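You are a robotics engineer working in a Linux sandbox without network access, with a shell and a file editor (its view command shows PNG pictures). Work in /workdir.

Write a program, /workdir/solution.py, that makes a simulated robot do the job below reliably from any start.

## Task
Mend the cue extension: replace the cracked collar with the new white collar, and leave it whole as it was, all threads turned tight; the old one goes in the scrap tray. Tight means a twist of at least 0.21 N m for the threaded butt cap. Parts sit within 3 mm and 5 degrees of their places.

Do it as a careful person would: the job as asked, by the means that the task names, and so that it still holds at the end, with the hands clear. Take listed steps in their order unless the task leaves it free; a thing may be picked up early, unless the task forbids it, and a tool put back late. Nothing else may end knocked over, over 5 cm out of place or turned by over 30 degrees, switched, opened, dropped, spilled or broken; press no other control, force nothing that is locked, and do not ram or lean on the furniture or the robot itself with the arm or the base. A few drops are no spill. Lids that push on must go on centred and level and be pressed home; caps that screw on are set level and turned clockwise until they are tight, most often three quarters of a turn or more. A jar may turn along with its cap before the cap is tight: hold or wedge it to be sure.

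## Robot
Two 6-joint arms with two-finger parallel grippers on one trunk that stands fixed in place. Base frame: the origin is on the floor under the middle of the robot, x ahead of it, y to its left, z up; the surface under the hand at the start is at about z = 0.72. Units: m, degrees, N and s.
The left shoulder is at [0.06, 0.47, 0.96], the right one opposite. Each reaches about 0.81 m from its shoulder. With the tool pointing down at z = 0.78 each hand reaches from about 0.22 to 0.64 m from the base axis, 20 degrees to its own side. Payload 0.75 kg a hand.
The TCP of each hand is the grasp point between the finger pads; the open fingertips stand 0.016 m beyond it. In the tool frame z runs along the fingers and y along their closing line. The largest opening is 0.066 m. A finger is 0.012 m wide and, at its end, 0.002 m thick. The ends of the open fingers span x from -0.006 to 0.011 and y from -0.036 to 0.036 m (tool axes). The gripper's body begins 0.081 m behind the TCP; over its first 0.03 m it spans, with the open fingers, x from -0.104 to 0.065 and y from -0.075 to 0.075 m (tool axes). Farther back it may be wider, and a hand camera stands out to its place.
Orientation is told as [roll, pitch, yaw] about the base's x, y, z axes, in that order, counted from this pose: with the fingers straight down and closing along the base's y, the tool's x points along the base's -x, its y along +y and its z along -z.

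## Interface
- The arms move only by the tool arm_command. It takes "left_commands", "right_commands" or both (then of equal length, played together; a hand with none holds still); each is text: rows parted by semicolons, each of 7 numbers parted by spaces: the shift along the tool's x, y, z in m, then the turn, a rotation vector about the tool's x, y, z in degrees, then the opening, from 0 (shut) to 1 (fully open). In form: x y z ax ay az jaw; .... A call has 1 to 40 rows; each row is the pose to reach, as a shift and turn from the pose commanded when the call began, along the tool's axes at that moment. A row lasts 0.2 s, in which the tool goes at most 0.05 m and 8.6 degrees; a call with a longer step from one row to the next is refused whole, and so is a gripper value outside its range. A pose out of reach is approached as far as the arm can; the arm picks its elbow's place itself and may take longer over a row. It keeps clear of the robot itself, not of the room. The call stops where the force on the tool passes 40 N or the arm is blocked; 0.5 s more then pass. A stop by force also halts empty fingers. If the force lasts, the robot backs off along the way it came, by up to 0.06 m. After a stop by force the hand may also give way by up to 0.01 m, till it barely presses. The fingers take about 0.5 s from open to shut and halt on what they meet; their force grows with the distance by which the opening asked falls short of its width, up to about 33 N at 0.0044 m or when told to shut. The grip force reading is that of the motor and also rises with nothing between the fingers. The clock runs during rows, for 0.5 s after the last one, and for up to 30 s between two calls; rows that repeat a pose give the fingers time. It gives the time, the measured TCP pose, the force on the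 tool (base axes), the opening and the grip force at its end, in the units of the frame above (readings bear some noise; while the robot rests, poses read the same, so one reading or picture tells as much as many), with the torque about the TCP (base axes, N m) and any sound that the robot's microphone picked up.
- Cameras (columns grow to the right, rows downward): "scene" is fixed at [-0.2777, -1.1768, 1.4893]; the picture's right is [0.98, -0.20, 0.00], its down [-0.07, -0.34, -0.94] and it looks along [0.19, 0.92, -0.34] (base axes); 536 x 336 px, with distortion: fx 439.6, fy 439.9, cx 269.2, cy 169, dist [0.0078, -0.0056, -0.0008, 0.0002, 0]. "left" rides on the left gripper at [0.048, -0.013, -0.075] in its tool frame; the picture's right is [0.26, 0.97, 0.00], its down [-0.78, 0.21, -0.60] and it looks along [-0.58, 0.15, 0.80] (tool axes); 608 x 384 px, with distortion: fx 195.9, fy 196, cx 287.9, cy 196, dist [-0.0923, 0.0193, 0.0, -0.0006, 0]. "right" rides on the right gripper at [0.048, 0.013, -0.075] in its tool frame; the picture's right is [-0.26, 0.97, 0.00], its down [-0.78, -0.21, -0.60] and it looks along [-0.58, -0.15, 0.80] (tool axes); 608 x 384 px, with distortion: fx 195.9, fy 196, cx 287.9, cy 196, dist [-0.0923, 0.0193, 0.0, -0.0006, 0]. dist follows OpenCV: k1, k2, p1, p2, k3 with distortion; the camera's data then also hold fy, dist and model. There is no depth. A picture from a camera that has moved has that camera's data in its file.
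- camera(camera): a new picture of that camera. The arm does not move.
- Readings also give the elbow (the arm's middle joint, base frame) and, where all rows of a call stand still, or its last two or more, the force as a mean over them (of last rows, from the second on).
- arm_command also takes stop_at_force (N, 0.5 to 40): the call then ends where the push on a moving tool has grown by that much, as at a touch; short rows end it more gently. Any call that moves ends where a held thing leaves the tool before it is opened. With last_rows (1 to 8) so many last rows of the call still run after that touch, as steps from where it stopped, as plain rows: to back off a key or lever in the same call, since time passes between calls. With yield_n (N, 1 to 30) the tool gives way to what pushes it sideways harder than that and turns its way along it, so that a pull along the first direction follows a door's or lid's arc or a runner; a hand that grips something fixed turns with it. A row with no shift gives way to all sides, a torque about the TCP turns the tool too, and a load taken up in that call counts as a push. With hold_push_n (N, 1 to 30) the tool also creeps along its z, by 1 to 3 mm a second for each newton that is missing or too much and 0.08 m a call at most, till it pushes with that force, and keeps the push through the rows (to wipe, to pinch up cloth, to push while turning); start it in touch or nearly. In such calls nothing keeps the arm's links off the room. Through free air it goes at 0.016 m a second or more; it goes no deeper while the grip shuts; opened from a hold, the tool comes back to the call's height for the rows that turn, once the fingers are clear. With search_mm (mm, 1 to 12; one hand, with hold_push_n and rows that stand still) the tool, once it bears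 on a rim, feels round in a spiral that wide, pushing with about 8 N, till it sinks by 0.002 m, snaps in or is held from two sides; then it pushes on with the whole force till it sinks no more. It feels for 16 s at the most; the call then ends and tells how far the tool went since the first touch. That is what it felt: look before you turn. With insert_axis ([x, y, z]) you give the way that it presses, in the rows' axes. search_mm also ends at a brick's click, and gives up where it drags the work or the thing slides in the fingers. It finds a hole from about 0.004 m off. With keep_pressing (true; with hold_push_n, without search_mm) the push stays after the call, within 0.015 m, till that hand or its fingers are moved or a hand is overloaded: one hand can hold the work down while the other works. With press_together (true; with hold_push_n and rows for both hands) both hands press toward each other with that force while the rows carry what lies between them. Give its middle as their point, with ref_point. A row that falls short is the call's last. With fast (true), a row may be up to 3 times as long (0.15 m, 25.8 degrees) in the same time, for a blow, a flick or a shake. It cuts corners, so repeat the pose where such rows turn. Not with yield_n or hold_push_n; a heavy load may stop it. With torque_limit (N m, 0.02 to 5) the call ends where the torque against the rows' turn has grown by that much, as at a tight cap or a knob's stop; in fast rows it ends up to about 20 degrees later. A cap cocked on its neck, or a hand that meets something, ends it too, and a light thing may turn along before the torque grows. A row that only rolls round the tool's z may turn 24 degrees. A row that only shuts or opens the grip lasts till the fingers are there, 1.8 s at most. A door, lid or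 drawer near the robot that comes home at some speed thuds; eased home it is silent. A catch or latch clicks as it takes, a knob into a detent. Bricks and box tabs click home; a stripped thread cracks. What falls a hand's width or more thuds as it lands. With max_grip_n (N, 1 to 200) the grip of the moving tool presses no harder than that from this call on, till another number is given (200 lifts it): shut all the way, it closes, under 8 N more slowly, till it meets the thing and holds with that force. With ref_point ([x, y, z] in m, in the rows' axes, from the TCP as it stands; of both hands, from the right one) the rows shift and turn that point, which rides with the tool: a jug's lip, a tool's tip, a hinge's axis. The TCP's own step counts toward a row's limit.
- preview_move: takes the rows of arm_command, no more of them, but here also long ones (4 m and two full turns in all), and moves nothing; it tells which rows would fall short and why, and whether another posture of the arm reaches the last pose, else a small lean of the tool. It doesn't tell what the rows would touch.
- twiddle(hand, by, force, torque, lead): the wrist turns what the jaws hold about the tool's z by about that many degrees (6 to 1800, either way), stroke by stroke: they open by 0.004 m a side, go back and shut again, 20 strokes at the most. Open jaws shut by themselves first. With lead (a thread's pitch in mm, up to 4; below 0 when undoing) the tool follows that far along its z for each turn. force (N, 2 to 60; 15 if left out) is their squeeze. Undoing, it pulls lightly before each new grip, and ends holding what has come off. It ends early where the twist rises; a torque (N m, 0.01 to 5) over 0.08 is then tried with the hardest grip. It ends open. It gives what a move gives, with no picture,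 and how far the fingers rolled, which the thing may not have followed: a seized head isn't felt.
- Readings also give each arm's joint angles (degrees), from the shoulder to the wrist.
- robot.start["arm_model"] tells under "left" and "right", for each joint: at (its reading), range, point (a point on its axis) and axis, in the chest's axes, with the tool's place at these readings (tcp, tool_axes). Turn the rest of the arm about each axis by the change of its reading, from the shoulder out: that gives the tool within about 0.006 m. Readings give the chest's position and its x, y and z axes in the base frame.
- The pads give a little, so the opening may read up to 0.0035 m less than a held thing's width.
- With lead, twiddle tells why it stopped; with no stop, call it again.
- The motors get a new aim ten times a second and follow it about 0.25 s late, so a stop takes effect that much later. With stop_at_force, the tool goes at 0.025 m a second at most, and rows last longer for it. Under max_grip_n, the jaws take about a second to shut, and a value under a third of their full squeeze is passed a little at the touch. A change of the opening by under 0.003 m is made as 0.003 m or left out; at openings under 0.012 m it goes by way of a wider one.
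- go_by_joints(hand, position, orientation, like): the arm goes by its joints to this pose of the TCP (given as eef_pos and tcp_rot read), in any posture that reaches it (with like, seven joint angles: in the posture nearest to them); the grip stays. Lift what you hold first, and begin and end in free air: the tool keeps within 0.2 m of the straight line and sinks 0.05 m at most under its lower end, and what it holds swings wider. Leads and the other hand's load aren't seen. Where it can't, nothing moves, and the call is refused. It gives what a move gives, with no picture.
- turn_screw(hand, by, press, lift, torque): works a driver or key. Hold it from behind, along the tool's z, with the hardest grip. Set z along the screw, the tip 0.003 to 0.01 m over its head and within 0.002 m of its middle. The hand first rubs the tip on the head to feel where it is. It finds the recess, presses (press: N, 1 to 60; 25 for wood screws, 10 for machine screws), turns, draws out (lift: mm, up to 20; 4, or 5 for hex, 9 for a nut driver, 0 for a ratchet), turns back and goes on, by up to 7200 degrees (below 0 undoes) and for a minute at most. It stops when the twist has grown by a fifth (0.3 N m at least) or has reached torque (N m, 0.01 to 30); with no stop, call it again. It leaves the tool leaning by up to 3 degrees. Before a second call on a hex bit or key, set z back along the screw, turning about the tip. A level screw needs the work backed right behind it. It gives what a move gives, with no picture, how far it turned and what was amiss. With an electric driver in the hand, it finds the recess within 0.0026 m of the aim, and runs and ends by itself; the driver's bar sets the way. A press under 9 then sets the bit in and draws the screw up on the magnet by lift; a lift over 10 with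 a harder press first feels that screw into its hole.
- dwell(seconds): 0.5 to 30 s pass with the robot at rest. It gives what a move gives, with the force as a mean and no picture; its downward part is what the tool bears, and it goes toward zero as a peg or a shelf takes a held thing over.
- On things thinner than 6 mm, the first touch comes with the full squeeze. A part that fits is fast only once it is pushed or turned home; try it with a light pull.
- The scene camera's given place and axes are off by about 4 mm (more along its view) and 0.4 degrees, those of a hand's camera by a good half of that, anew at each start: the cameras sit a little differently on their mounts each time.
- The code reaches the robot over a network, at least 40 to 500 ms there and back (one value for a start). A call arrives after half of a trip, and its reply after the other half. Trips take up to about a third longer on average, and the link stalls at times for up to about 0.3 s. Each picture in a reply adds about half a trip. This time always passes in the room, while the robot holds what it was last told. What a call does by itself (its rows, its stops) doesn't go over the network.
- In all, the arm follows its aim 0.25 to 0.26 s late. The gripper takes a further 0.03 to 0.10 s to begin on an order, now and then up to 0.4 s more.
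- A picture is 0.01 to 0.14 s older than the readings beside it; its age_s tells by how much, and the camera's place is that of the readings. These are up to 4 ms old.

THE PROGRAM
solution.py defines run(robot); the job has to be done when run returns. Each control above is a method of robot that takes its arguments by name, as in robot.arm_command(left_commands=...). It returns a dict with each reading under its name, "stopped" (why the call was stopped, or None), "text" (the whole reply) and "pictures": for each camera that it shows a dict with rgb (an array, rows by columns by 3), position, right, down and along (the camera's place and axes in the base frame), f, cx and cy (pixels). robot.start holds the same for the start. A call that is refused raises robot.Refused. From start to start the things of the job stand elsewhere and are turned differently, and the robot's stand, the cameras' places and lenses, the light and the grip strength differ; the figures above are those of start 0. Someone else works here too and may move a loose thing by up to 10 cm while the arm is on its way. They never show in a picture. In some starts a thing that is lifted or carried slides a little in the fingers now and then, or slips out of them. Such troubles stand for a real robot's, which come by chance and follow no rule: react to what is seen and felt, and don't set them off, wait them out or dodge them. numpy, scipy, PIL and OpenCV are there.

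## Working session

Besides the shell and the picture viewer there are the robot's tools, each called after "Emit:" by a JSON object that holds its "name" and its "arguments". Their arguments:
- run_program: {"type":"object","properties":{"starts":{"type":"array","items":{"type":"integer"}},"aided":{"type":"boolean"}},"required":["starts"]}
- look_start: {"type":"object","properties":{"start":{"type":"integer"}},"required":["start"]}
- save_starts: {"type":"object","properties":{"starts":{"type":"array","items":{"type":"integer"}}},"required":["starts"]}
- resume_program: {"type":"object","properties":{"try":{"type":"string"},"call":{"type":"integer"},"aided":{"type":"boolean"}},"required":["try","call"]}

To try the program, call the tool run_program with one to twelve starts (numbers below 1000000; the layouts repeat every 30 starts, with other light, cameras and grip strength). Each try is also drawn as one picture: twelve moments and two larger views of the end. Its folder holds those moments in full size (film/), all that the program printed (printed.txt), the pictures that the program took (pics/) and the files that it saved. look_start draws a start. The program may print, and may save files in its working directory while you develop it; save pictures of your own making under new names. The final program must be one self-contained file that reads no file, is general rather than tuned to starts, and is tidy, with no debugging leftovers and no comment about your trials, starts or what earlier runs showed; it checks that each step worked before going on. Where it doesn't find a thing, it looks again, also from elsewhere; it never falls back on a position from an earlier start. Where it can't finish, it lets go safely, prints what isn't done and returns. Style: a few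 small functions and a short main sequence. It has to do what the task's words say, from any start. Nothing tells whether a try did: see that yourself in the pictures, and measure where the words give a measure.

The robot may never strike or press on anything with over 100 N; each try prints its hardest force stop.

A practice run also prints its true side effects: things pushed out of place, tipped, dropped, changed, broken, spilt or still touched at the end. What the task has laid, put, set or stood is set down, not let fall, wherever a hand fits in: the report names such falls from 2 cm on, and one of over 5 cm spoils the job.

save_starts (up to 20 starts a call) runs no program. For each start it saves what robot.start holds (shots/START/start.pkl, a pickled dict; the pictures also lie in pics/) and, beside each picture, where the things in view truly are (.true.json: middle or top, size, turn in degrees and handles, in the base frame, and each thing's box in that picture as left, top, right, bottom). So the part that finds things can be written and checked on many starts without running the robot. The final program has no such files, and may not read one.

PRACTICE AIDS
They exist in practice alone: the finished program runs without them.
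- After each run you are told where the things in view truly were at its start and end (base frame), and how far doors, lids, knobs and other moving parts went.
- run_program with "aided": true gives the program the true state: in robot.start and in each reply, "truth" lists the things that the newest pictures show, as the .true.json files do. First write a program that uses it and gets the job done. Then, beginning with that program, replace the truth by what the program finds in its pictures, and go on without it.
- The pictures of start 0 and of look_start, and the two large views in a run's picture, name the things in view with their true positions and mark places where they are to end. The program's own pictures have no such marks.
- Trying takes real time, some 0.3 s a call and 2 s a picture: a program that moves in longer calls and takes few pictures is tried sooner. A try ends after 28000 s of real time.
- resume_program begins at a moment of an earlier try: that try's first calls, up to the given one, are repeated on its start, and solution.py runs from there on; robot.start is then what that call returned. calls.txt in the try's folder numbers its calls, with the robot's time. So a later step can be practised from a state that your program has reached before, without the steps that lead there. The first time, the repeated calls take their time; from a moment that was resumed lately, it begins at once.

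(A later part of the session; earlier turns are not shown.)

```bash
cd /workdir && cat src/c_job.py
```

```text
# ---------------------------------------------------------------- the job

PAD = np.array([0.0038, 0, 0.016])  # middle of the fingertips, in the tool's axes
PALM = 0.088  # the rod's end may stand this far into the hand
ROLL_AXIS = np.array([0, 0, 0.016])
HAND_BOXES = np.array([[[-5, -34, 6], [11, 34, 16]],
                       [[-9, -38, -4], [13, 38, 6]],
                       [[-12, -44, -14], [16, 44, -4]],
                       [[-16, -52, -24], [20, 52, -14]],
                       [[-22, -69, -81], [28, 69, -24]],
                       [[25, -35, -110], [68, 35, -60]],
                       [[-32, -75, -300], [35, 75, -81]],
                       [[-110, -30, -200], [0, 30, -88]]]) / 1000
LOOKOUTS = np.array([[x, y, 0] for x in (0.42, 0.28, 0.53) for y in (0.1, -0.1, 0.28, -0.28)])
SPOTS = GRID[::3, ::3].reshape(-1, 3)
NEARBY = lattice(span(0.007, 0.0005), span(0.007, 0.0005), span(0.009, 0.003))
ON_AXIS = [span(0.0015, 0.0005)] * 2
PLANK = lattice(0.172, span(0.16, 0.02), [0.08, 0.1, 0.12, 0.14])  # the robot's own front edge
LEANS = (10, 0, 16, 22, 28, 34)
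TIGHT = 0.42  # N m as read, with a margin for the wrist's friction


def clearance(p, R, points):
    """Least distance of the points from the open hand."""
    local = ((points - p) @ R)[:, None]
    outside = np.maximum(HAND_BOXES[:, 0] - local, local - HAND_BOXES[:, 1])
    return (np.linalg.norm(np.maximum(outside, 0), axis=2) + np.minimum(outside.max(2), 0)).min()


class Job:
    def __init__(self, robot):
        self.arms = [Arm(robot, side) for side in ("left", "right")]
        self.mishaps = (Mishap, robot.Refused, np.linalg.LinAlgError)
        self.arm = self.main = self.vise = self.tray = self.held = None
        self.stack = {OLD_COLLAR, *UPPER_PARTS}  # the parts that haven't been touched yet
        self.places, self.fast = {}, set()
        self.usable = SPOTS[:, 0] > 0.26  # the spots where a part may be parked
        self.lean, self.offset = 0.0, PAD  # how the part lies in the hand

    # ------------------------------------------------------------ getting about

    def rod(self, height):
        return self.vise[1] + height * UP

    def on_rod(self, place):
        return apart(place, self.rod(0)) < 0.005 and place[2] > 0.03

    def in_tray(self, place):
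        return (np.abs((place - self.tray[1]) @ self.tray[0])[:2] < TRAY_HALF - 0.01).all()

    def held_place(self):
        p, R = self.arm.pose()
        return p + R @ self.offset

    def carrying(self, place, R=None):
        """The tool pose that has the held part level at this place."""
        if R is None:
            R = hand_axes(self.arm.facing(place), self.lean)
            R = self.arm.eased(place - R @ self.offset, R)
        return place - R @ self.offset, R

    def above(self, p, R):
        lowest = (R @ (self.offset if self.held else PAD))[2]
        p = np.r_[p[:2], max(p[2], CLEAR - lowest)]
        return p, self.arm.eased(p, R)

    def rise(self, step=0.03):
        target = self.above(*self.arm.pose())
        for _ in range(3):
            if self.arm.pose()[0][2] < target[0][2] - 0.008:
                self.arm.move(target, step=step)
        if abs(self.arm.wrist()) > 110:
            self.arm.roll(0)

    def travel(self, p, R):
        self.rise()
        over = self.above(p, R)
        self.arm.move(over)
        if over[0][2] > p[2] + 0.002:
            self.arm.move((p, R), step=0.02)

    def rest(self):
        if self.arm:
            p = np.array([0.26, 0.33 * self.arm.sign, 0.33])
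            self.travel(p, hand_axes(self.arm.facing(p)))
        self.arm = None

    def use(self, arm):
        if arm is not self.arm:
            self.rest()
            self.arm = arm
        if self.vise and not arm.ready:
            self.calibrate()

    def nearest_arm(self, point):
        return min(self.arms, key=lambda arm: apart(arm.shoulder(), point))

    def hover(self, point, height=0.195):
        """Go where the camera sees the point clear of the fingers."""
        yaw = self.arm.facing(point)
        for lean in [self.lean] if self.held else [10, 20, 30, 40]:
            back = height * (np.tan(np.radians(lean)) - 0.18) * spokes(np.array(yaw))
            p, R = point * FLAT + height * UP - back, hand_axes(yaw, lean)
            if self.arm.reaches(p, R):
                break
        self.travel(*self.above(p, R))

    # ------------------------------------------------------------ looking

    def look(self, at_vise=False):
        """Take a picture; at the vise, correct the arm's readings by it."""
        view = self.arm.look()
        if not at_vise:
            return view
        R, p, share, information = view.fit(vise_shape(self.stack), *self.vise, 0.01, 2)
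        if share < 0.4 or not self.arm.ready:
            found = find_vise(view, self.stack, self.rod(0))
            if not found:
                raise Mishap("the vise is not in view")
            R, p, information = found
            R = R if R[:, 0] @ self.vise[0][:, 0] > 0 else R * [-1, -1, 1]
        lasting = INLAY in self.stack or not self.arm.ready
        self.arm.correct(view, (R, p), self.vise, information, lasting)
        return view

    def set_vise(self, view):
        found = find_vise(view, self.stack)
        if found:
            R, p, _ = found
            away = R[:, 0] * np.sign(R[:, 0] @ p)
            self.vise = turn(UP * np.radians(bearing(away))), p * FLAT
        return found

    def calibrate(self):
        """Measure where the camera sits and how the readings err, from round the vise."""
        arm, lens_found = self.arm, False
        toward = arm.facing(self.rod(0))
        distance = min(apart(arm.shoulder(), self.rod(0)) - 0.04, 0.63)
        for index, aside in enumerate((0, 8, -8)):
            point = arm.shoulder() * FLAT + distance * spokes(np.array(toward + aside))
            self.hover(point, 0.25 - 0.02 * index)
            lens_found = lens_found or arm.find_lens()
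            if arm is self.main and index == 0:
                self.set_vise(arm.look())
            self.look(at_vise=True)
        arm.ready = True

    def survey(self):
        """Find the vise, choose the arm that works at it, and find the tray and the new collar."""
        for arm in self.arms:
            self.use(arm)
        for point in LOOKOUTS:
            self.use(self.nearest_arm(point))
            self.hover(point, 0.3)
            if self.set_vise(self.arm.look()):
                break
        else:
            raise Mishap("the vise was not found")
        self.main = self.nearest_arm(self.rod(0))
        self.use(self.main)
        self.places = {part: self.rod(part.seat) for part in self.stack}
        self.find(NEW_COLLAR)
        self.find_tray()
        return True

    def views(self, near):
        """Pictures from over a place, then from ever farther round it."""
        for index, point in enumerate([near, *LOOKOUTS[np.argsort(apart(LOOKOUTS, near))]]):
            yield self.look_at(point, 0.27 if index else 0.195)

    def look_at(self, point, height=0.195):
        if not self.held:
            able = [arm for arm in (self.arm, self.main) if arm and arm.ready
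                    and apart(arm.shoulder(), point) < 0.72]
            self.use(self.main if self.on_rod(point) else (able + [self.nearest_arm(point)])[0])
        self.hover(point, height)
        return self.look(at_vise=self.on_rod(point))

    def find_tray(self):
        for view in self.views(self.tray[1] if self.tray else self.rod(0)):
            if found := view.tray():
                self.tray = found
                return
        raise Mishap("the scrap tray was not found")

    def spot(self, view, part, expected):
        """Where the part stands in this view, on the rod or on the table, or None."""
        if part in self.places and apart(expected, self.rod(0)) < 0.03:
            heights = np.arange(part.seat - 0.003, ROD_TOP + 0.002, 0.001)
            place, quality = view.pinpoint(part, self.rod(0) + lattice(*ON_AXIS, heights))
            if quality > (0.45 if part.colour == MIRROR else 0.55):
                return place
        places = view.plane(part.height) - part.height * UP
        local = (places - self.rod(0)) @ self.vise[0]
        places = places[(local[:, 0] < 0.2) & (np.abs(local[:, :2]) > PLATE_HALF + 0.004).any(1)]
        for other in set(self.places) - {part}:
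            top = self.places[other] + other.height * UP - view.eye
            miss = np.cross(unit(places + part.height * UP - view.eye), top)
            places = places[np.linalg.norm(miss, axis=1) > 0.08 * np.linalg.norm(top)]
        score, finds = view.likeness(part, places) + 0.3 * (apart(places, expected) < 0.02), []
        for _ in range(3):
            best = places[score.argmax()]
            score[apart(places, best) < 0.02] = 0
            place, quality = view.pinpoint(part, best + NEARBY)
            as_expected = apart(place, expected) < 0.025
            if quality > (0.62 if as_expected else 0.66) and view.stands_free(place):
                finds.append((as_expected, quality, tuple(place)))
        return np.array(max(finds)[2]) if finds else None

    def find(self, part):
        """Look for the part where it should be, then elsewhere; a find is checked from above."""
        expected = self.places.get(part, self.rod(0))
        for index, view in enumerate(self.views(expected)):
            place = self.spot(view, part, expected)
            if place is not None and (index or apart(place, expected) > 0.03):
                second = self.spot(self.look_at(place), part, place)
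                place = second if second is not None and apart(second, place) < 0.025 else None
            if place is not None:
                self.places[part] = place
                return place
        raise Mishap("the %s was not found" % part.name)

    def measure(self, part):
        """The part's place, from close by."""
        place = self.places[part]
        view = self.look(at_vise=self.on_rod(place))
        if self.on_rod(place):
            places = self.rod(place[2]) + lattice(*ON_AXIS, span(0.006, 0.0005))
        else:
            places = place * FLAT + NEARBY  # a height judged from afar is rough
        place, quality = view.pinpoint(part, places)
        if quality < 0.5:
            raise Mishap("the %s is not where it was" % part.name)
        self.places[part] = place
        return place

    def check_hold(self, view):
        """Measure how the part lies in the fingers, as it may have slid or tipped."""
        part, (p, R) = self.held, self.arm.pose()
        slides = lattice(span(0.007, 0.0005), 0, span(0.007, 0.0005))
        middle, best = part.bite + 0.003, 0
        for tip in (0, -8, 8, -16, 16, -24, 24):
            tipped = hand_axes(0, self.lean + tip)
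            grip = self.offset + middle * (hand_axes(0, self.lean) - tipped)[2]
            axes, places = R @ tipped.T, p + (grip + slides) @ R.T
            score = view.likeness(part, places, axes) - 15 * np.linalg.norm(slides, axis=1)
            if score.max() > best + (0.08 if tip else 0):
                best, found = score.max(), (axes, places[score.argmax()], tip)
        if best < 0.3:
            raise Mishap("the %s lies askew in the fingers" % part.name)
        axes, place, _, _ = view.fit(part_shape(part), *found[:2], 0.001,
                                     3 if found[2] else 0.01, (3, 2, 2, 2))
        up = R.T @ axes[:, 2]
        self.offset, self.lean = R.T @ (place - p), np.degrees(np.arctan2(-up[0], -up[2]))

    # ------------------------------------------------------------ planning

    def obstacles(self, but):
        """Points on the vise, the rod, the tray's rim and the other parts."""
        vise = [lattice(span(0.04, 0.008), span(0.06, 0.008), 0.01),
                lattice(span(0.022, 0.007), span(0.038, 0.008), [0.025, 0.04]),
                lattice(span(0.024, 0.008), [-0.05, -0.06, -0.07], 0.032),
                lattice([-0.004, 0.004], [-0.004, 0.004], np.linspace(0.04, ROD_TOP, 16))]
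        rim = lattice(span(TRAY_HALF[0], 0.005), span(TRAY_HALF[1], 0.005), 0.025)
        rim = rim[(np.abs(rim[:, :2]) > TRAY_HALF - 0.006).any(1)]
        parts = [place + part.radius * spokes(np.arange(0, 360, 30)) + part.height * UP
                 for part, place in self.places.items() if part is not but]
        return np.vstack([np.vstack(vise) @ self.vise[0].T + self.vise[1],
                          rim @ self.tray[0].T + self.tray[1], *parts])

    def approach(self, arm, lean, part, place):
        """Tool axes with which the hand gets at the part at this place, or None."""
        tips, yaw = place + part.bite * UP, arm.facing(place)
        if self.on_rod(place):
            R = hand_axes(yaw, lean)
            suits = arm is self.main and lean in part.leans
            return R if suits and (part is CAP or arm.reaches(tips - R @ PAD, R)) else None
        drift = arm.pose()[0] - arm.kinematics(arm.q)[0]
        points = np.vstack([self.obstacles(part), PLANK + [drift[0], place[1], 0]])
        best, best_score = None, -np.inf
        for aside in sorted(range(-105, 106, 15), key=abs):
            R = hand_axes(yaw + aside, lean)
            p = tips - R @ PAD
            if arm.reaches(p, R) and arm.reaches(p + 0.04 * UP, R):
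                room = clearance(p, R, points)
                score = min(room, 0.01) - abs(aside) * 4e-5
                if room > 0.001 and score > best_score:
                    best, best_score = R, score
                if room > 0.01:
                    break
        return best

    def tray_place(self, arm, lean):
        """A place in the tray and tool axes to lay the collar there, nearly level, or None."""
        for back in (0, 0.01, 0.02):
            place = self.tray[1] + 0.004 * UP - back * spokes(np.array(arm.facing(self.tray[1])))
            for tip in (0, -6, 6, -12, 12):
                R = self.approach(arm, lean + tip, OLD_COLLAR, place)
                if R is not None:
                    return place, R
        return None

    def finishers(self, part):
        """The arms and leans that can bring the part to its last place."""
        if part is not OLD_COLLAR:
            seat = self.rod(part.seat)
            return [(self.main, lean) for lean in part.leans
                    if self.approach(self.main, lean, part, seat) is not None]
        return [(arm, lean) for lean in LEANS for arm in self.arms if self.tray_place(arm, lean)]

    def way_to(self, part):
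        """Arm, lean and tool axes to take the part with, and whether they suit its last place."""
        finishers = self.finishers(part)
        for arm, lean in finishers + [(arm, lean) for lean in LEANS for arm in self.arms]:
            R = self.approach(arm, lean, part, self.places[part])
            if R is not None:
                return arm, lean, R, (arm, lean) in finishers
        raise GiveUp("no hand can get at the %s" % part.name)

    def parking(self, allowed):
        """The best of the allowed spots for the held part, with the tool's axes, or None."""
        part, arm, finishers = self.held, self.arm, self.finishers(self.held)
        allowed = allowed & (apart(SPOTS, self.rod(0)) > 0.125)
        allowed &= apart(SPOTS, self.tray[1]) > 0.11
        allowed &= (SPOTS - self.rod(0)) @ self.vise[0][:, 0] < 0.035  # the leaflet stands behind
        for other in set(self.places) - {part}:
            allowed &= apart(SPOTS, self.places[other]) > 0.065
        spots = SPOTS[allowed]
        strain = np.maximum(np.abs(apart(spots, arm.shoulder()) - 0.47) - 0.06, 0)
        strain += np.maximum(0.3 - spots[:, 0], 0)
        spots = [spot for spot in spots[np.argsort(apart(spots, self.rod(0)) + 2 * strain)]
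                 if arm.reaches(*self.carrying(spot, hand_axes(arm.facing(spot), self.lean)))]
        for ways in (finishers, [(arm, self.lean)]):
            for spot in spots:
                if any(self.approach(*way, part, spot) is not None for way in ways):
                    R = self.approach(arm, self.lean, part, spot)
                    if R is not None:
                        return spot, R
        return None

    # ------------------------------------------------------------ handling

    def take(self, part):
        """Lift the part from where it stands; true if it can go to its last place as it is held."""
        place = self.places[part]
        arm, lean, R, suits = self.way_to(part)
        if arm is not self.arm:
            self.use(arm)
            self.hover(place)
            R = self.approach(arm, lean, part, self.find(part))
            if R is None or arm is not self.arm:
                raise Mishap("the %s has to be taken another way" % part.name)
        if part is CAP and self.on_rod(place):
            self.unscrew()
        else:
            self.grasp(part, R)
        self.lean = lean
        if self.on_rod(place):
            self.rise(step=0.008)
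        else:
            p, R = arm.pose()
            arm.move((p + 0.03 * UP, R), step=0.01)
        self.check_hold(self.look())
        return suits

    def grasp(self, part, R, pad=PAD):
        """Come down round the part, measuring it on the way, and shut the fingers."""
        arm = self.arm

        def pose(lift=0.0):
            place = self.places[part]
            if part in self.stack:
                place = self.rod(part.seat - 0.0005)
            return place + (part.bite + lift) * UP - R @ pad, R

        if arm.jaw != OPEN:
            arm.open()
        if np.linalg.norm(arm.pose()[0] - pose()[0]) > 0.015:
            self.travel(*pose(part.height - part.bite + 0.012))
            self.measure(part)
            arm.move(pose(), step=0.01)
        self.measure(part)
        arm.settle(*pose())
        if np.linalg.norm(arm.pose()[0] - pose()[0]) > 0.004:
            raise Mishap("the hand does not get to the %s" % part.name)
        self.stack.discard(part)
        self.fast.discard(part)
        p, axes = arm.pose()
        self.offset = axes.T @ (pose()[0] + R @ pad - part.bite * UP - p) * [1, 0, 1]
        arm.shut(12 if part is BUMPER and not self.on_rod(self.places[part]) else 200)
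        self.held = part
        if abs((width := arm.width) - 2 * part.radius) > 0.005:
            self.release()
            if width < 0.015:  # the bare rod, so it has to be sought elsewhere
                del self.places[part]
            raise Mishap("the fingers shut on something other than the %s" % part.name)

    def release(self):
        self.places[self.held] = self.held_place()
        self.held = None
        self.arm.open()

    def set_down(self, place, R):
        """Lower the held part and let go; false if something keeps it from getting down."""
        self.travel(*self.carrying(place + 0.025 * UP, R))
        self.arm.lower_until_touch(*self.carrying(place, R))
        if self.held_place()[2] > place[2] + 0.016:
            return False
        self.release()
        return True

    def park(self):
        """Set the held part on bare table, where it can be taken again for its last place."""
        while spot := self.parking(self.usable):
            view = self.look_at(spot[0])
            self.check_hold(view)
            bare = self.parking(self.usable & (view.room()[::3, ::3].ravel() > 0.038))
            if bare and apart(bare[0], spot[0]) < 0.08:
                spot = bare
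                if self.set_down(*spot):
                    return
            self.usable &= apart(SPOTS, spot[0]) > 0.03
        raise GiveUp("there is no room for the %s" % self.held.name)

    def lay_in_tray(self):
        self.find_tray()
        self.check_hold(self.look())
        target = self.tray_place(self.arm, self.lean)
        if not (target and self.set_down(*target)):
            self.park()

    def slide_on(self):
        """Bring the held part over the rod's end and down to where it rests."""
        part, arm = self.held, self.arm
        self.travel(*self.carrying(self.rod(CLEAR)))
        self.places[part], arm.heard = self.rod(part.seat), ""
        for gap in (0.008, 0.003):
            self.check_hold(self.look(at_vise=True))
            arm.settle(*self.carrying(self.rod(ROD_TOP + gap)), across=0.0005, upright=0.002)
        arm.move(self.carrying(self.rod(ROD_TOP - 0.008)), step=0.003, pressing=True)
        if self.held_place()[2] > ROD_TOP - 0.003:
            arm.send([[0] * 6] * 3, hold_push_n=8, search_mm=5, insert_axis=list(-arm.pose()[1][2]))
        if self.held_place()[2] > ROD_TOP - 0.002:
            raise Mishap("the %s missed the rod" % part.name)
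        lowest = ROD_TOP - PALM / np.cos(np.radians(self.lean)) - part.bite
        rest = max(part.seat + (0.004 if part is CAP else -0.001), lowest)
        arm.move(self.carrying(self.rod(rest)), step=0.008, pressing=True)
        self.release()

    def press_home(self):
        """Press the bumper with the shut fingertips, ever harder, until it snaps in."""
        arm = self.arm
        R = arm.eased(self.rod(CLEAR + 0.02), hand_axes(arm.facing(self.rod(0))))
        p = self.rod(BUMPER.seat + BUMPER.height + 0.002) - R @ PAD
        self.travel(p + 0.012 * UP, R)
        self.look(at_vise=True)
        arm.shut(holding=False)
        arm.settle(p + 0.008 * UP, R)
        arm.lower_until_touch(p, R)
        for force in range(8, 45, 4):
            if "snap" in arm.heard or arm.push > 32:
                break
            arm.follow(list(np.linspace(arm.aim, arm.pushing(force), 4)), pressing=True)
        arm.relax()
        arm.move((p + 0.012 * UP, R))
        arm.open()
        if "snap" in arm.heard or self.measure(BUMPER)[2] < BUMPER.seat + 0.0005:
            self.fast.add(BUMPER)

    def grasp_cap(self, wrist):
        """Take the cap on the wrist's axis, with the wrist rolled to that angle."""
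        arm, over = self.arm, self.rod(CAP.seat + 0.024)
        if self.held:
            self.release()
        else:
            self.travel(over, arm.eased(over, hand_axes(arm.facing(over))))
        if arm.jaw != OPEN:
            arm.open()
        arm.roll(wrist)
        self.lean = 0
        self.grasp(CAP, arm.eased(over, hand_axes(bearing(-arm.pose()[1][:, 0]))), ROLL_AXIS)

    def unscrew(self):
        """Undo the cap stroke by stroke until it follows a light pull."""
        for pull in np.linspace(0.007, 0.016, 10):
            self.grasp_cap(-ROLL_END)
            self.arm.roll(ROLL_END)
            p, R = self.arm.pose()
            self.arm.move((p + pull * UP, R), step=0.004, pressing=True)
            if self.arm.pose()[0][2] > p[2] + 0.003:
                return
        raise GiveUp("the butt cap does not come off")

    def screw_down(self):
        """Run the cap down its thread, then tighten it in small steps."""
        arm = self.arm
        for _ in range(9):
            self.grasp_cap(ROLL_END)
            p, R = arm.pose()
            arm.move((p - 0.002 * UP, R), pressing=True)
            while arm.roll(-ROLL_END, step=4, torque_limit=0.12):
                if self.tighten():
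                    self.release()
                    if self.measure(CAP)[2] < CAP.seat + 0.001:
                        self.fast.add(CAP)
                    return
        raise Mishap("the butt cap does not get tight")

    def tighten(self):
        """Turn on a degree at a time while the cap resists; true once the twist is reached."""
        arm = self.arm
        for step in range(25):
            arm.roll(arm.wrist() - 1)
            if arm.twist > TIGHT:
                return True
            if step > 6 and arm.twist < 0.12 or arm.wrist() < -ROLL_END - 4:
                break
        return arm.twist > 0.8 * TIGHT

    def recover(self):
        """Empty the hand after a mishap: leave a part on the rod, or else set it down."""
        if self.held and self.arm.holding:
            place = self.held_place()
            if apart(place, self.rod(0)) < 0.01 and place[2] < ROD_TOP - 0.002:
                self.release()
            else:
                self.park()
        elif self.held:
            self.release()
        elif self.arm and self.arm.jaw < OPEN:
            self.arm.open()

    # ------------------------------------------------------------ steps
    # Each looks first, and returns true only when it sees that its work is done.

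    def take_off(self, part):
        if not self.on_rod(self.find(part)):
            return True
        self.take(part)
        self.park()
        return False

    def scrap(self, part):
        place = self.find(part)
        self.find_tray()
        if self.in_tray(place):
            return True
        if self.take(part):
            self.lay_in_tray()
        else:
            self.park()
        return False

    def put_on(self, part):
        place = self.find(part)
        fasten = {CAP: self.screw_down, BUMPER: self.press_home}.get(part)
        if self.on_rod(place) and place[2] < part.seat + (0.006 if part is BUMPER else 0.012):
            if part in self.fast or not fasten:
                return True
            fasten()
        elif self.take(part):
            self.slide_on()
        else:
            self.park()
        return False

    def persist(self, step, *arguments):
        """Repeat a step until it sees that its work is done."""
        reason = "the part does not stay where it is put"
        for _ in range(12):
            try:
                self.recover()
                if step(*arguments):
                    return
            except self.mishaps as mishap:
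                reason = str(mishap)
                print("Trying again:", reason)
        raise GiveUp(reason)

    def finish(self):
        """Let go of anything still held and take the hands away."""
        for action in (self.recover, lambda: self.held and self.slide_on(), self.rest):
            try:
                action()
            except (GiveUp, *self.mishaps) as trouble:
                print("While clearing the hands:", trouble)


def run(robot):
    job = Job(robot)
    steps = [("find the things", job.survey)]
    steps += [("take off the " + part.name, job.take_off, part) for part in UPPER_PARTS]
    steps += [("scrap the cracked collar", job.scrap, OLD_COLLAR)]
    steps += [("put on the " + part.name, job.put_on, part)
              for part in (NEW_COLLAR, *reversed(UPPER_PARTS))]
    steps += [("see that the cracked collar is still in the tray", job.scrap, OLD_COLLAR)]
    try:
        while steps:
            job.persist(*steps[0][1:])
            steps.pop(0)
        print("The cue extension is mended.")
    except GiveUp as reason:
        print("Stopped: %s. Not done: %s." % (reason, "; ".join(step[0] for step in steps)))
    job.finish()
```

```bash
cd /workdir && cat dev/ed.py && cat src/b_arm.py
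```

```text
def sub(f,a,b,n=1):
    s=open(f).read(); assert s.count(a)>=1,(f,a)
    if n==1: assert s.count(a)==1,(f,a,s.count(a))
    open(f,'w').write(s.replace(a,b))
A,B,C,D=['/workdir/src/'+n for n in ('a_vision.py','b_arm.py','c_job.py','z_dev.py')]
# ---------------------------------------------------------------- arms

JOINTS = [0, 1, 3, 4, 5, 6]
PLAY = np.radians([0.10, 0.75, 0.28, 0.12, 0.08, 0.12])  # friction holds each joint this far back
SAG = np.radians([0, -1.1, -0.45, 0, 0, 0])
STIFFNESS = np.array([43, 265, 227, 10, 37, 10])  # of the joints, in N m a radian
UPPER_ARM, FOREARM, HAND = 0.306, 0.3, 0.2
STRETCH = 0.594  # with the wrist farther from the shoulder, the arm gets unsteady
OPEN = 0.8
ROLL_END = 160


def spreads(joints, shift, tilt):
    """Covariance of the errors in the readings: joint angles, then shift and turn of the tool."""
    return np.diag(np.r_[np.radians(joints), shift, np.radians([tilt] * 3)] ** 2)


class Arm:
    """One arm: its kinematics, what is known of the errors in its readings, and its moves."""

    def __init__(self, robot, side):
        self.robot, self.side = robot, side
        start = robot.start
        model = start["arm_model"][side]
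        chest, origin = np.array(start["chest axes"]).T, start["chest position"] - TABLE * UP
        self.q0 = np.radians(model["at"])[JOINTS]
        self.points = np.array(model["point"])[JOINTS] @ chest.T + origin
        self.axes = unit(np.array(model["axis"])[JOINTS] @ chest.T)
        self.tool = (chest @ model["tcp"] + origin,
                     turn(turn_of(chest @ np.array(model["tool_axes"]).T)))
        self.low, self.high = (np.radians(model["range"])[JOINTS] + np.radians([4, -4])).T
        self.low[2] = np.radians(28)  # keeps the elbow from stretching straight
        self.sign = s = 1 if side == "left" else -1
        self.lens = np.array([0.048, -0.0127 * s, -0.0752])
        self.lens_axes = turn(turn_of(np.array([[0.256 * s, 0.9667, 0],
                                                [-0.7757, 0.2054 * s, -0.5967],
                                                [-0.5768, 0.1527 * s, 0.8024]]).T))
        self.error = self.lasting_error = np.zeros(12)
        self.doubt = spreads([2, 0.5, 0.5, 2, 3, 2], [0.02, 0.02, 0.008], 0.3)
        self.jaw, self.holding, self.ready, self.heard = 1.0, False, False, ""
        self.read(start)
        self.aim = self.q

    def kinematics(self, q):
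        """Place, axes and Jacobian of the tool as the motors would read them."""
        R, t, axes, points = LEVEL, np.zeros(3), [], []
        for axis, point, r in zip(self.axes, self.points, turn(self.axes * (q - self.q0)[:, None])):
            axes.append(R @ axis)
            points.append(R @ point + t)
            R, t = R @ r, t + R @ (point - r @ point)
        p = R @ self.tool[0] + t
        return p, R @ self.tool[1], np.hstack([np.cross(axes, p - np.array(points)), axes]).T

    def corrected(self, q):
        p, R, J = self.kinematics(q + self.error[:6])
        return p + self.error[6:9], turn(self.error[9:]) @ R, J

    def pose(self):
        return self.corrected(self.q)[:2]

    def wrist(self):
        """The wrist's roll in degrees, counter-clockwise as seen from above."""
        return self.sign * np.degrees(self.q[5])

    def solve(self, model, p, R, seed, slop=(0.1, 0.1, 0.1, 0.1, 0.1, 0.5), freedom=1000):
        """Joint angles for a pose, trading its slop (mm, degrees) against leaving the seed."""
        weight = 1 / np.r_[np.array(slop[:3]) / 1000, np.radians(slop[3:])]
        stay, q = np.ones(6) / np.radians(freedom) ** 2, seed
        for _ in range(25):
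            p0, R0, J = model(q)
            J, miss = weight[:, None] * J, weight * np.r_[p - p0, turn_of(R @ R0.T)]
            free = np.ones(6, bool)
            for _ in range(2):
                step = np.linalg.solve((J * free).T @ (J * free) + np.diag(stay + 100),
                                       free * (J.T @ miss + stay * (seed - q)))
                free &= ~((q <= self.low) & (step < 0) | (q >= self.high) & (step > 0))
            step /= max(1, np.abs(step).max() / 0.3)
            q = np.clip(q + step, np.minimum(self.low, q), np.maximum(self.high, q))
            if np.abs(step).max() < 1e-4:
                break
        return q

    def shoulder(self):
        return self.points[1] + self.error[6:9]

    def facing(self, point):
        return bearing(point - self.shoulder())

    def reaches(self, p, R):
        """Whether the pose is in reach with the wrist well bent."""
        wrist = p - HAND * R[:, 2] - self.shoulder()
        length = np.linalg.norm(wrist)
        if not 0.2 < length < STRETCH:
            return False
        drop = np.arccos((length ** 2 + FOREARM ** 2 - UPPER_ARM ** 2) / (2 * length * FOREARM))
        pitch, ahead = np.arcsin(wrist[2] / length) - drop, unit(wrist * FLAT)
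        below = np.sin(pitch) * ahead - np.cos(pitch) * UP
        return R[:, 2] @ below > np.sin(np.radians(10))

    def eased(self, p, R):
        """The axes, leaned outward as far as it takes to keep the elbow bent at this place."""
        wrist = p - HAND * R[:, 2] - self.shoulder()
        excess = max(np.linalg.norm(wrist) - STRETCH, 0)
        return turn(excess / HAND * np.cross(unit(wrist * FLAT), UP)) @ R

    def read(self, reply):
        side = self.side
        R = Rotation.from_euler("xyz", reply[side + "_tcp_rot"], degrees=True).as_matrix()
        self.q = self.solve(self.kinematics, reply[side + "_eef_pos"] - TABLE * UP,
                            R @ FINGERS_DOWN, np.radians(reply[side + "_joint angles"])[JOINTS],
                            (0.15, 0.15, 0.15, 0.06, 0.06, 0.06), 0.1)
        self.width = reply[side + "_gripper_width"]
        self.push = reply[side + "_ft_force"][2]
        self.twist = reply[side + "_wrist_torque"][2]
        self.heard += str(reply.get("heard", ""))

    def look(self):
        picture = self.robot.camera(camera=self.side)["pictures"][self.side]
        p, R = self.pose()
        return View(picture, R @ self.lens_axes, p + R @ self.lens)

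    def find_lens(self):
        """Measure the camera's place on the hand from the open fingertips."""
        p, R = self.pose()
        _, seen, share, _ = self.look().fit(finger_shape(self.width), R, p, 0.004, 0.001,
                                            (12, 12, 8, 6, 4, 3, 2, 2))
        if share > 0.8:
            self.lens = self.lens - R.T @ (seen - p)
        return share > 0.8

    def correct(self, view, seen, true, information, lasting):
        """Correct the readings and the view by a landmark's seen and true (axes, place)."""
        p, _, J = self.corrected(self.q)
        H = np.hstack([J, np.eye(6)])
        H[:3] += np.cross(LEVEL, p - seen[1]) @ H[3:]
        miss = np.r_[true[1] - seen[1], turn_of(true[0] @ seen[0].T)]
        miss += H @ (self.error - self.lasting_error)
        doubt = self.doubt + spreads([0.05, 0.1, 0.1, 0.2, 0.2, 0.4], [0.001] * 3, 0.05)
        gain = H.T @ np.linalg.inv(H @ doubt @ H.T + np.linalg.inv(information + np.eye(6)))
        self.error = self.lasting_error + doubt @ gain @ miss
        if lasting:
            self.lasting_error = self.lasting_error + self.doubt @ gain @ miss
            self.doubt = self.doubt - self.doubt @ gain @ H @ self.doubt
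        p, R = self.pose()
        view.R, view.eye = R @ self.lens_axes, p + R @ self.lens

    def send(self, rows, **options):
        """Play rows; true if the call ended early in the way that its options ask for."""
        text = ";".join(" ".join("%.6f" % v for v in [*row, self.jaw]) for row in rows)
        reply = self.robot.arm_command(**{self.side + "_commands": text}, **options)
        self.read(reply)
        if reply["stopped"]:
            self.aim = self.q
        elif "hold_push_n" in options:
            self.aim = self.pushing(options["hold_push_n"])
        if self.holding and self.width < 0.008:
            self.holding = False
            raise Mishap("the part is no longer in the fingers")
        if reply["stopped"] and not {"torque_limit", "search_mm"} & set(options):
            raise Mishap(reply["stopped"])
        return bool(reply["stopped"])

    def follow(self, path, pressing=False):
        """Pass through joint angles, leading each joint by its friction and sag."""
        before = last = self.q
        lead, aims = np.clip(self.aim - before, -PLAY, PLAY), [self.aim]
        for q in path:
            turning = np.abs(q - last) > np.radians(0.05)
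            lead = np.where(turning, np.sign(q - last) * PLAY, lead)
            last = np.where(turning, q, last)
            step = q + lead - aims[-1]
            speed = self.kinematics(q)[2] @ step
            pieces = int(max(np.linalg.norm(speed[:3]) / 0.042, np.linalg.norm(speed[3:]) / 0.13,
                             np.abs(step[:5]).max() / 0.1))
            aims += list(aims[-1] + np.outer(np.arange(1, pieces + 2) / (pieces + 1), step))
        poses = [self.kinematics(aim + SAG)[:2] for aim in aims + aims[-1:]]
        for first in range(0, len(poses) - 1, 40):
            p0, R0 = poses[first]
            self.send([[*(R0.T @ (p - p0)), *np.degrees(turn_of(R0.T @ R))]
                       for p, R in poses[first + 1:first + 41]])
        moved = np.abs(self.q - before) > np.radians(0.3)
        rest = np.where(moved, lead, np.clip(aims[-1] - self.q, -PLAY, PLAY))
        self.aim = aims[-1] if pressing else self.q + rest

    def move(self, *poses, step=0.03, pressing=False):
        """Go straight through the poses; with pressing, the last may lie beyond a contact."""
        path, (p0, R0) = [self.q], self.pose()
        for p, R in poses:
            w = turn_of(R @ R0.T)
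            count = int(max(np.linalg.norm(p - p0) / step, np.linalg.norm(w) / 0.1)) + 1
            for f in np.arange(1, count + 1) / count:
                between = p0 + f * (p - p0), turn(f * w) @ R0
                path.append(self.solve(self.corrected, *between, path[-1]))
            p0, R0 = p, R
        self.follow(path[1:], pressing)

    def settle(self, p, R, across=0.0008, upright=0.0012):
        """Trim until the tool rests at the pose, sparing the sticky shoulder joint."""
        for slack in np.linspace(1, 4, 12):
            p0, R0 = self.pose()
            tilt = np.degrees(np.linalg.norm(turn_of(R0 @ R.T)[:2]))
            miss = max(apart(p0, p) / across, (abs(p0[2] - p[2]) / upright) ** 2, tilt ** 2)
            if miss < slack or self.push > 14 and p[2] < p0[2]:
                return
            if np.linalg.norm(p0 - p) > 0.006:
                self.move((p, R))
            else:
                slop = (0.2, 0.2, 300 * upright, 0.4, 0.4, 2)
                self.follow([self.solve(self.corrected, p, R, self.q, slop, [2, 0.25, 2, 2, 2, 2])])

    def lower_until_touch(self, p, R):
        """Come down on the pose from just above it, step by step, until something bears."""
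        self.move((p + 0.008 * UP, R), step=0.015)
        free = self.push
        for depth in np.arange(-0.003, 0.016, 0.004):
            self.move((p - depth * UP, R), step=0.004, pressing=True)
            if self.push > free + 5 or self.pose()[0][2] > p[2] - depth + 0.005:
                return

    def pushing(self, force):
        """The aim with which the tool pushes straight down on what it touches."""
        return self.q - force * self.kinematics(self.q)[2][2] / STIFFNESS

    def relax(self):
        if (np.abs(self.aim - self.q) > 1.01 * PLAY).any():
            self.move(self.pose())

    def shut(self, force=200, holding=True):
        self.jaw, self.holding = 0.0, holding
        self.send([[0] * 6] * 2, max_grip_n=force)

    def open(self):
        self.holding = False
        self.relax()
        self.jaw = OPEN
        self.send([[0] * 6] * 2, max_grip_n=200)

    def roll(self, to, step=20, **options):
        """Roll the wrist to that angle; true if a torque limit ended it."""
        angle = self.wrist() - to
        count, stopped = int(abs(angle) / step) + 1, False
        for first in range(0, count, 40):
            rows = [[0] * 5 + [angle * (i + 1) / count] for i in range(min(count - first, 40))]
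            stopped = stopped or self.send(rows, **options)
        self.aim = np.r_[self.aim[:5], self.q[5]]
        return stopped
```

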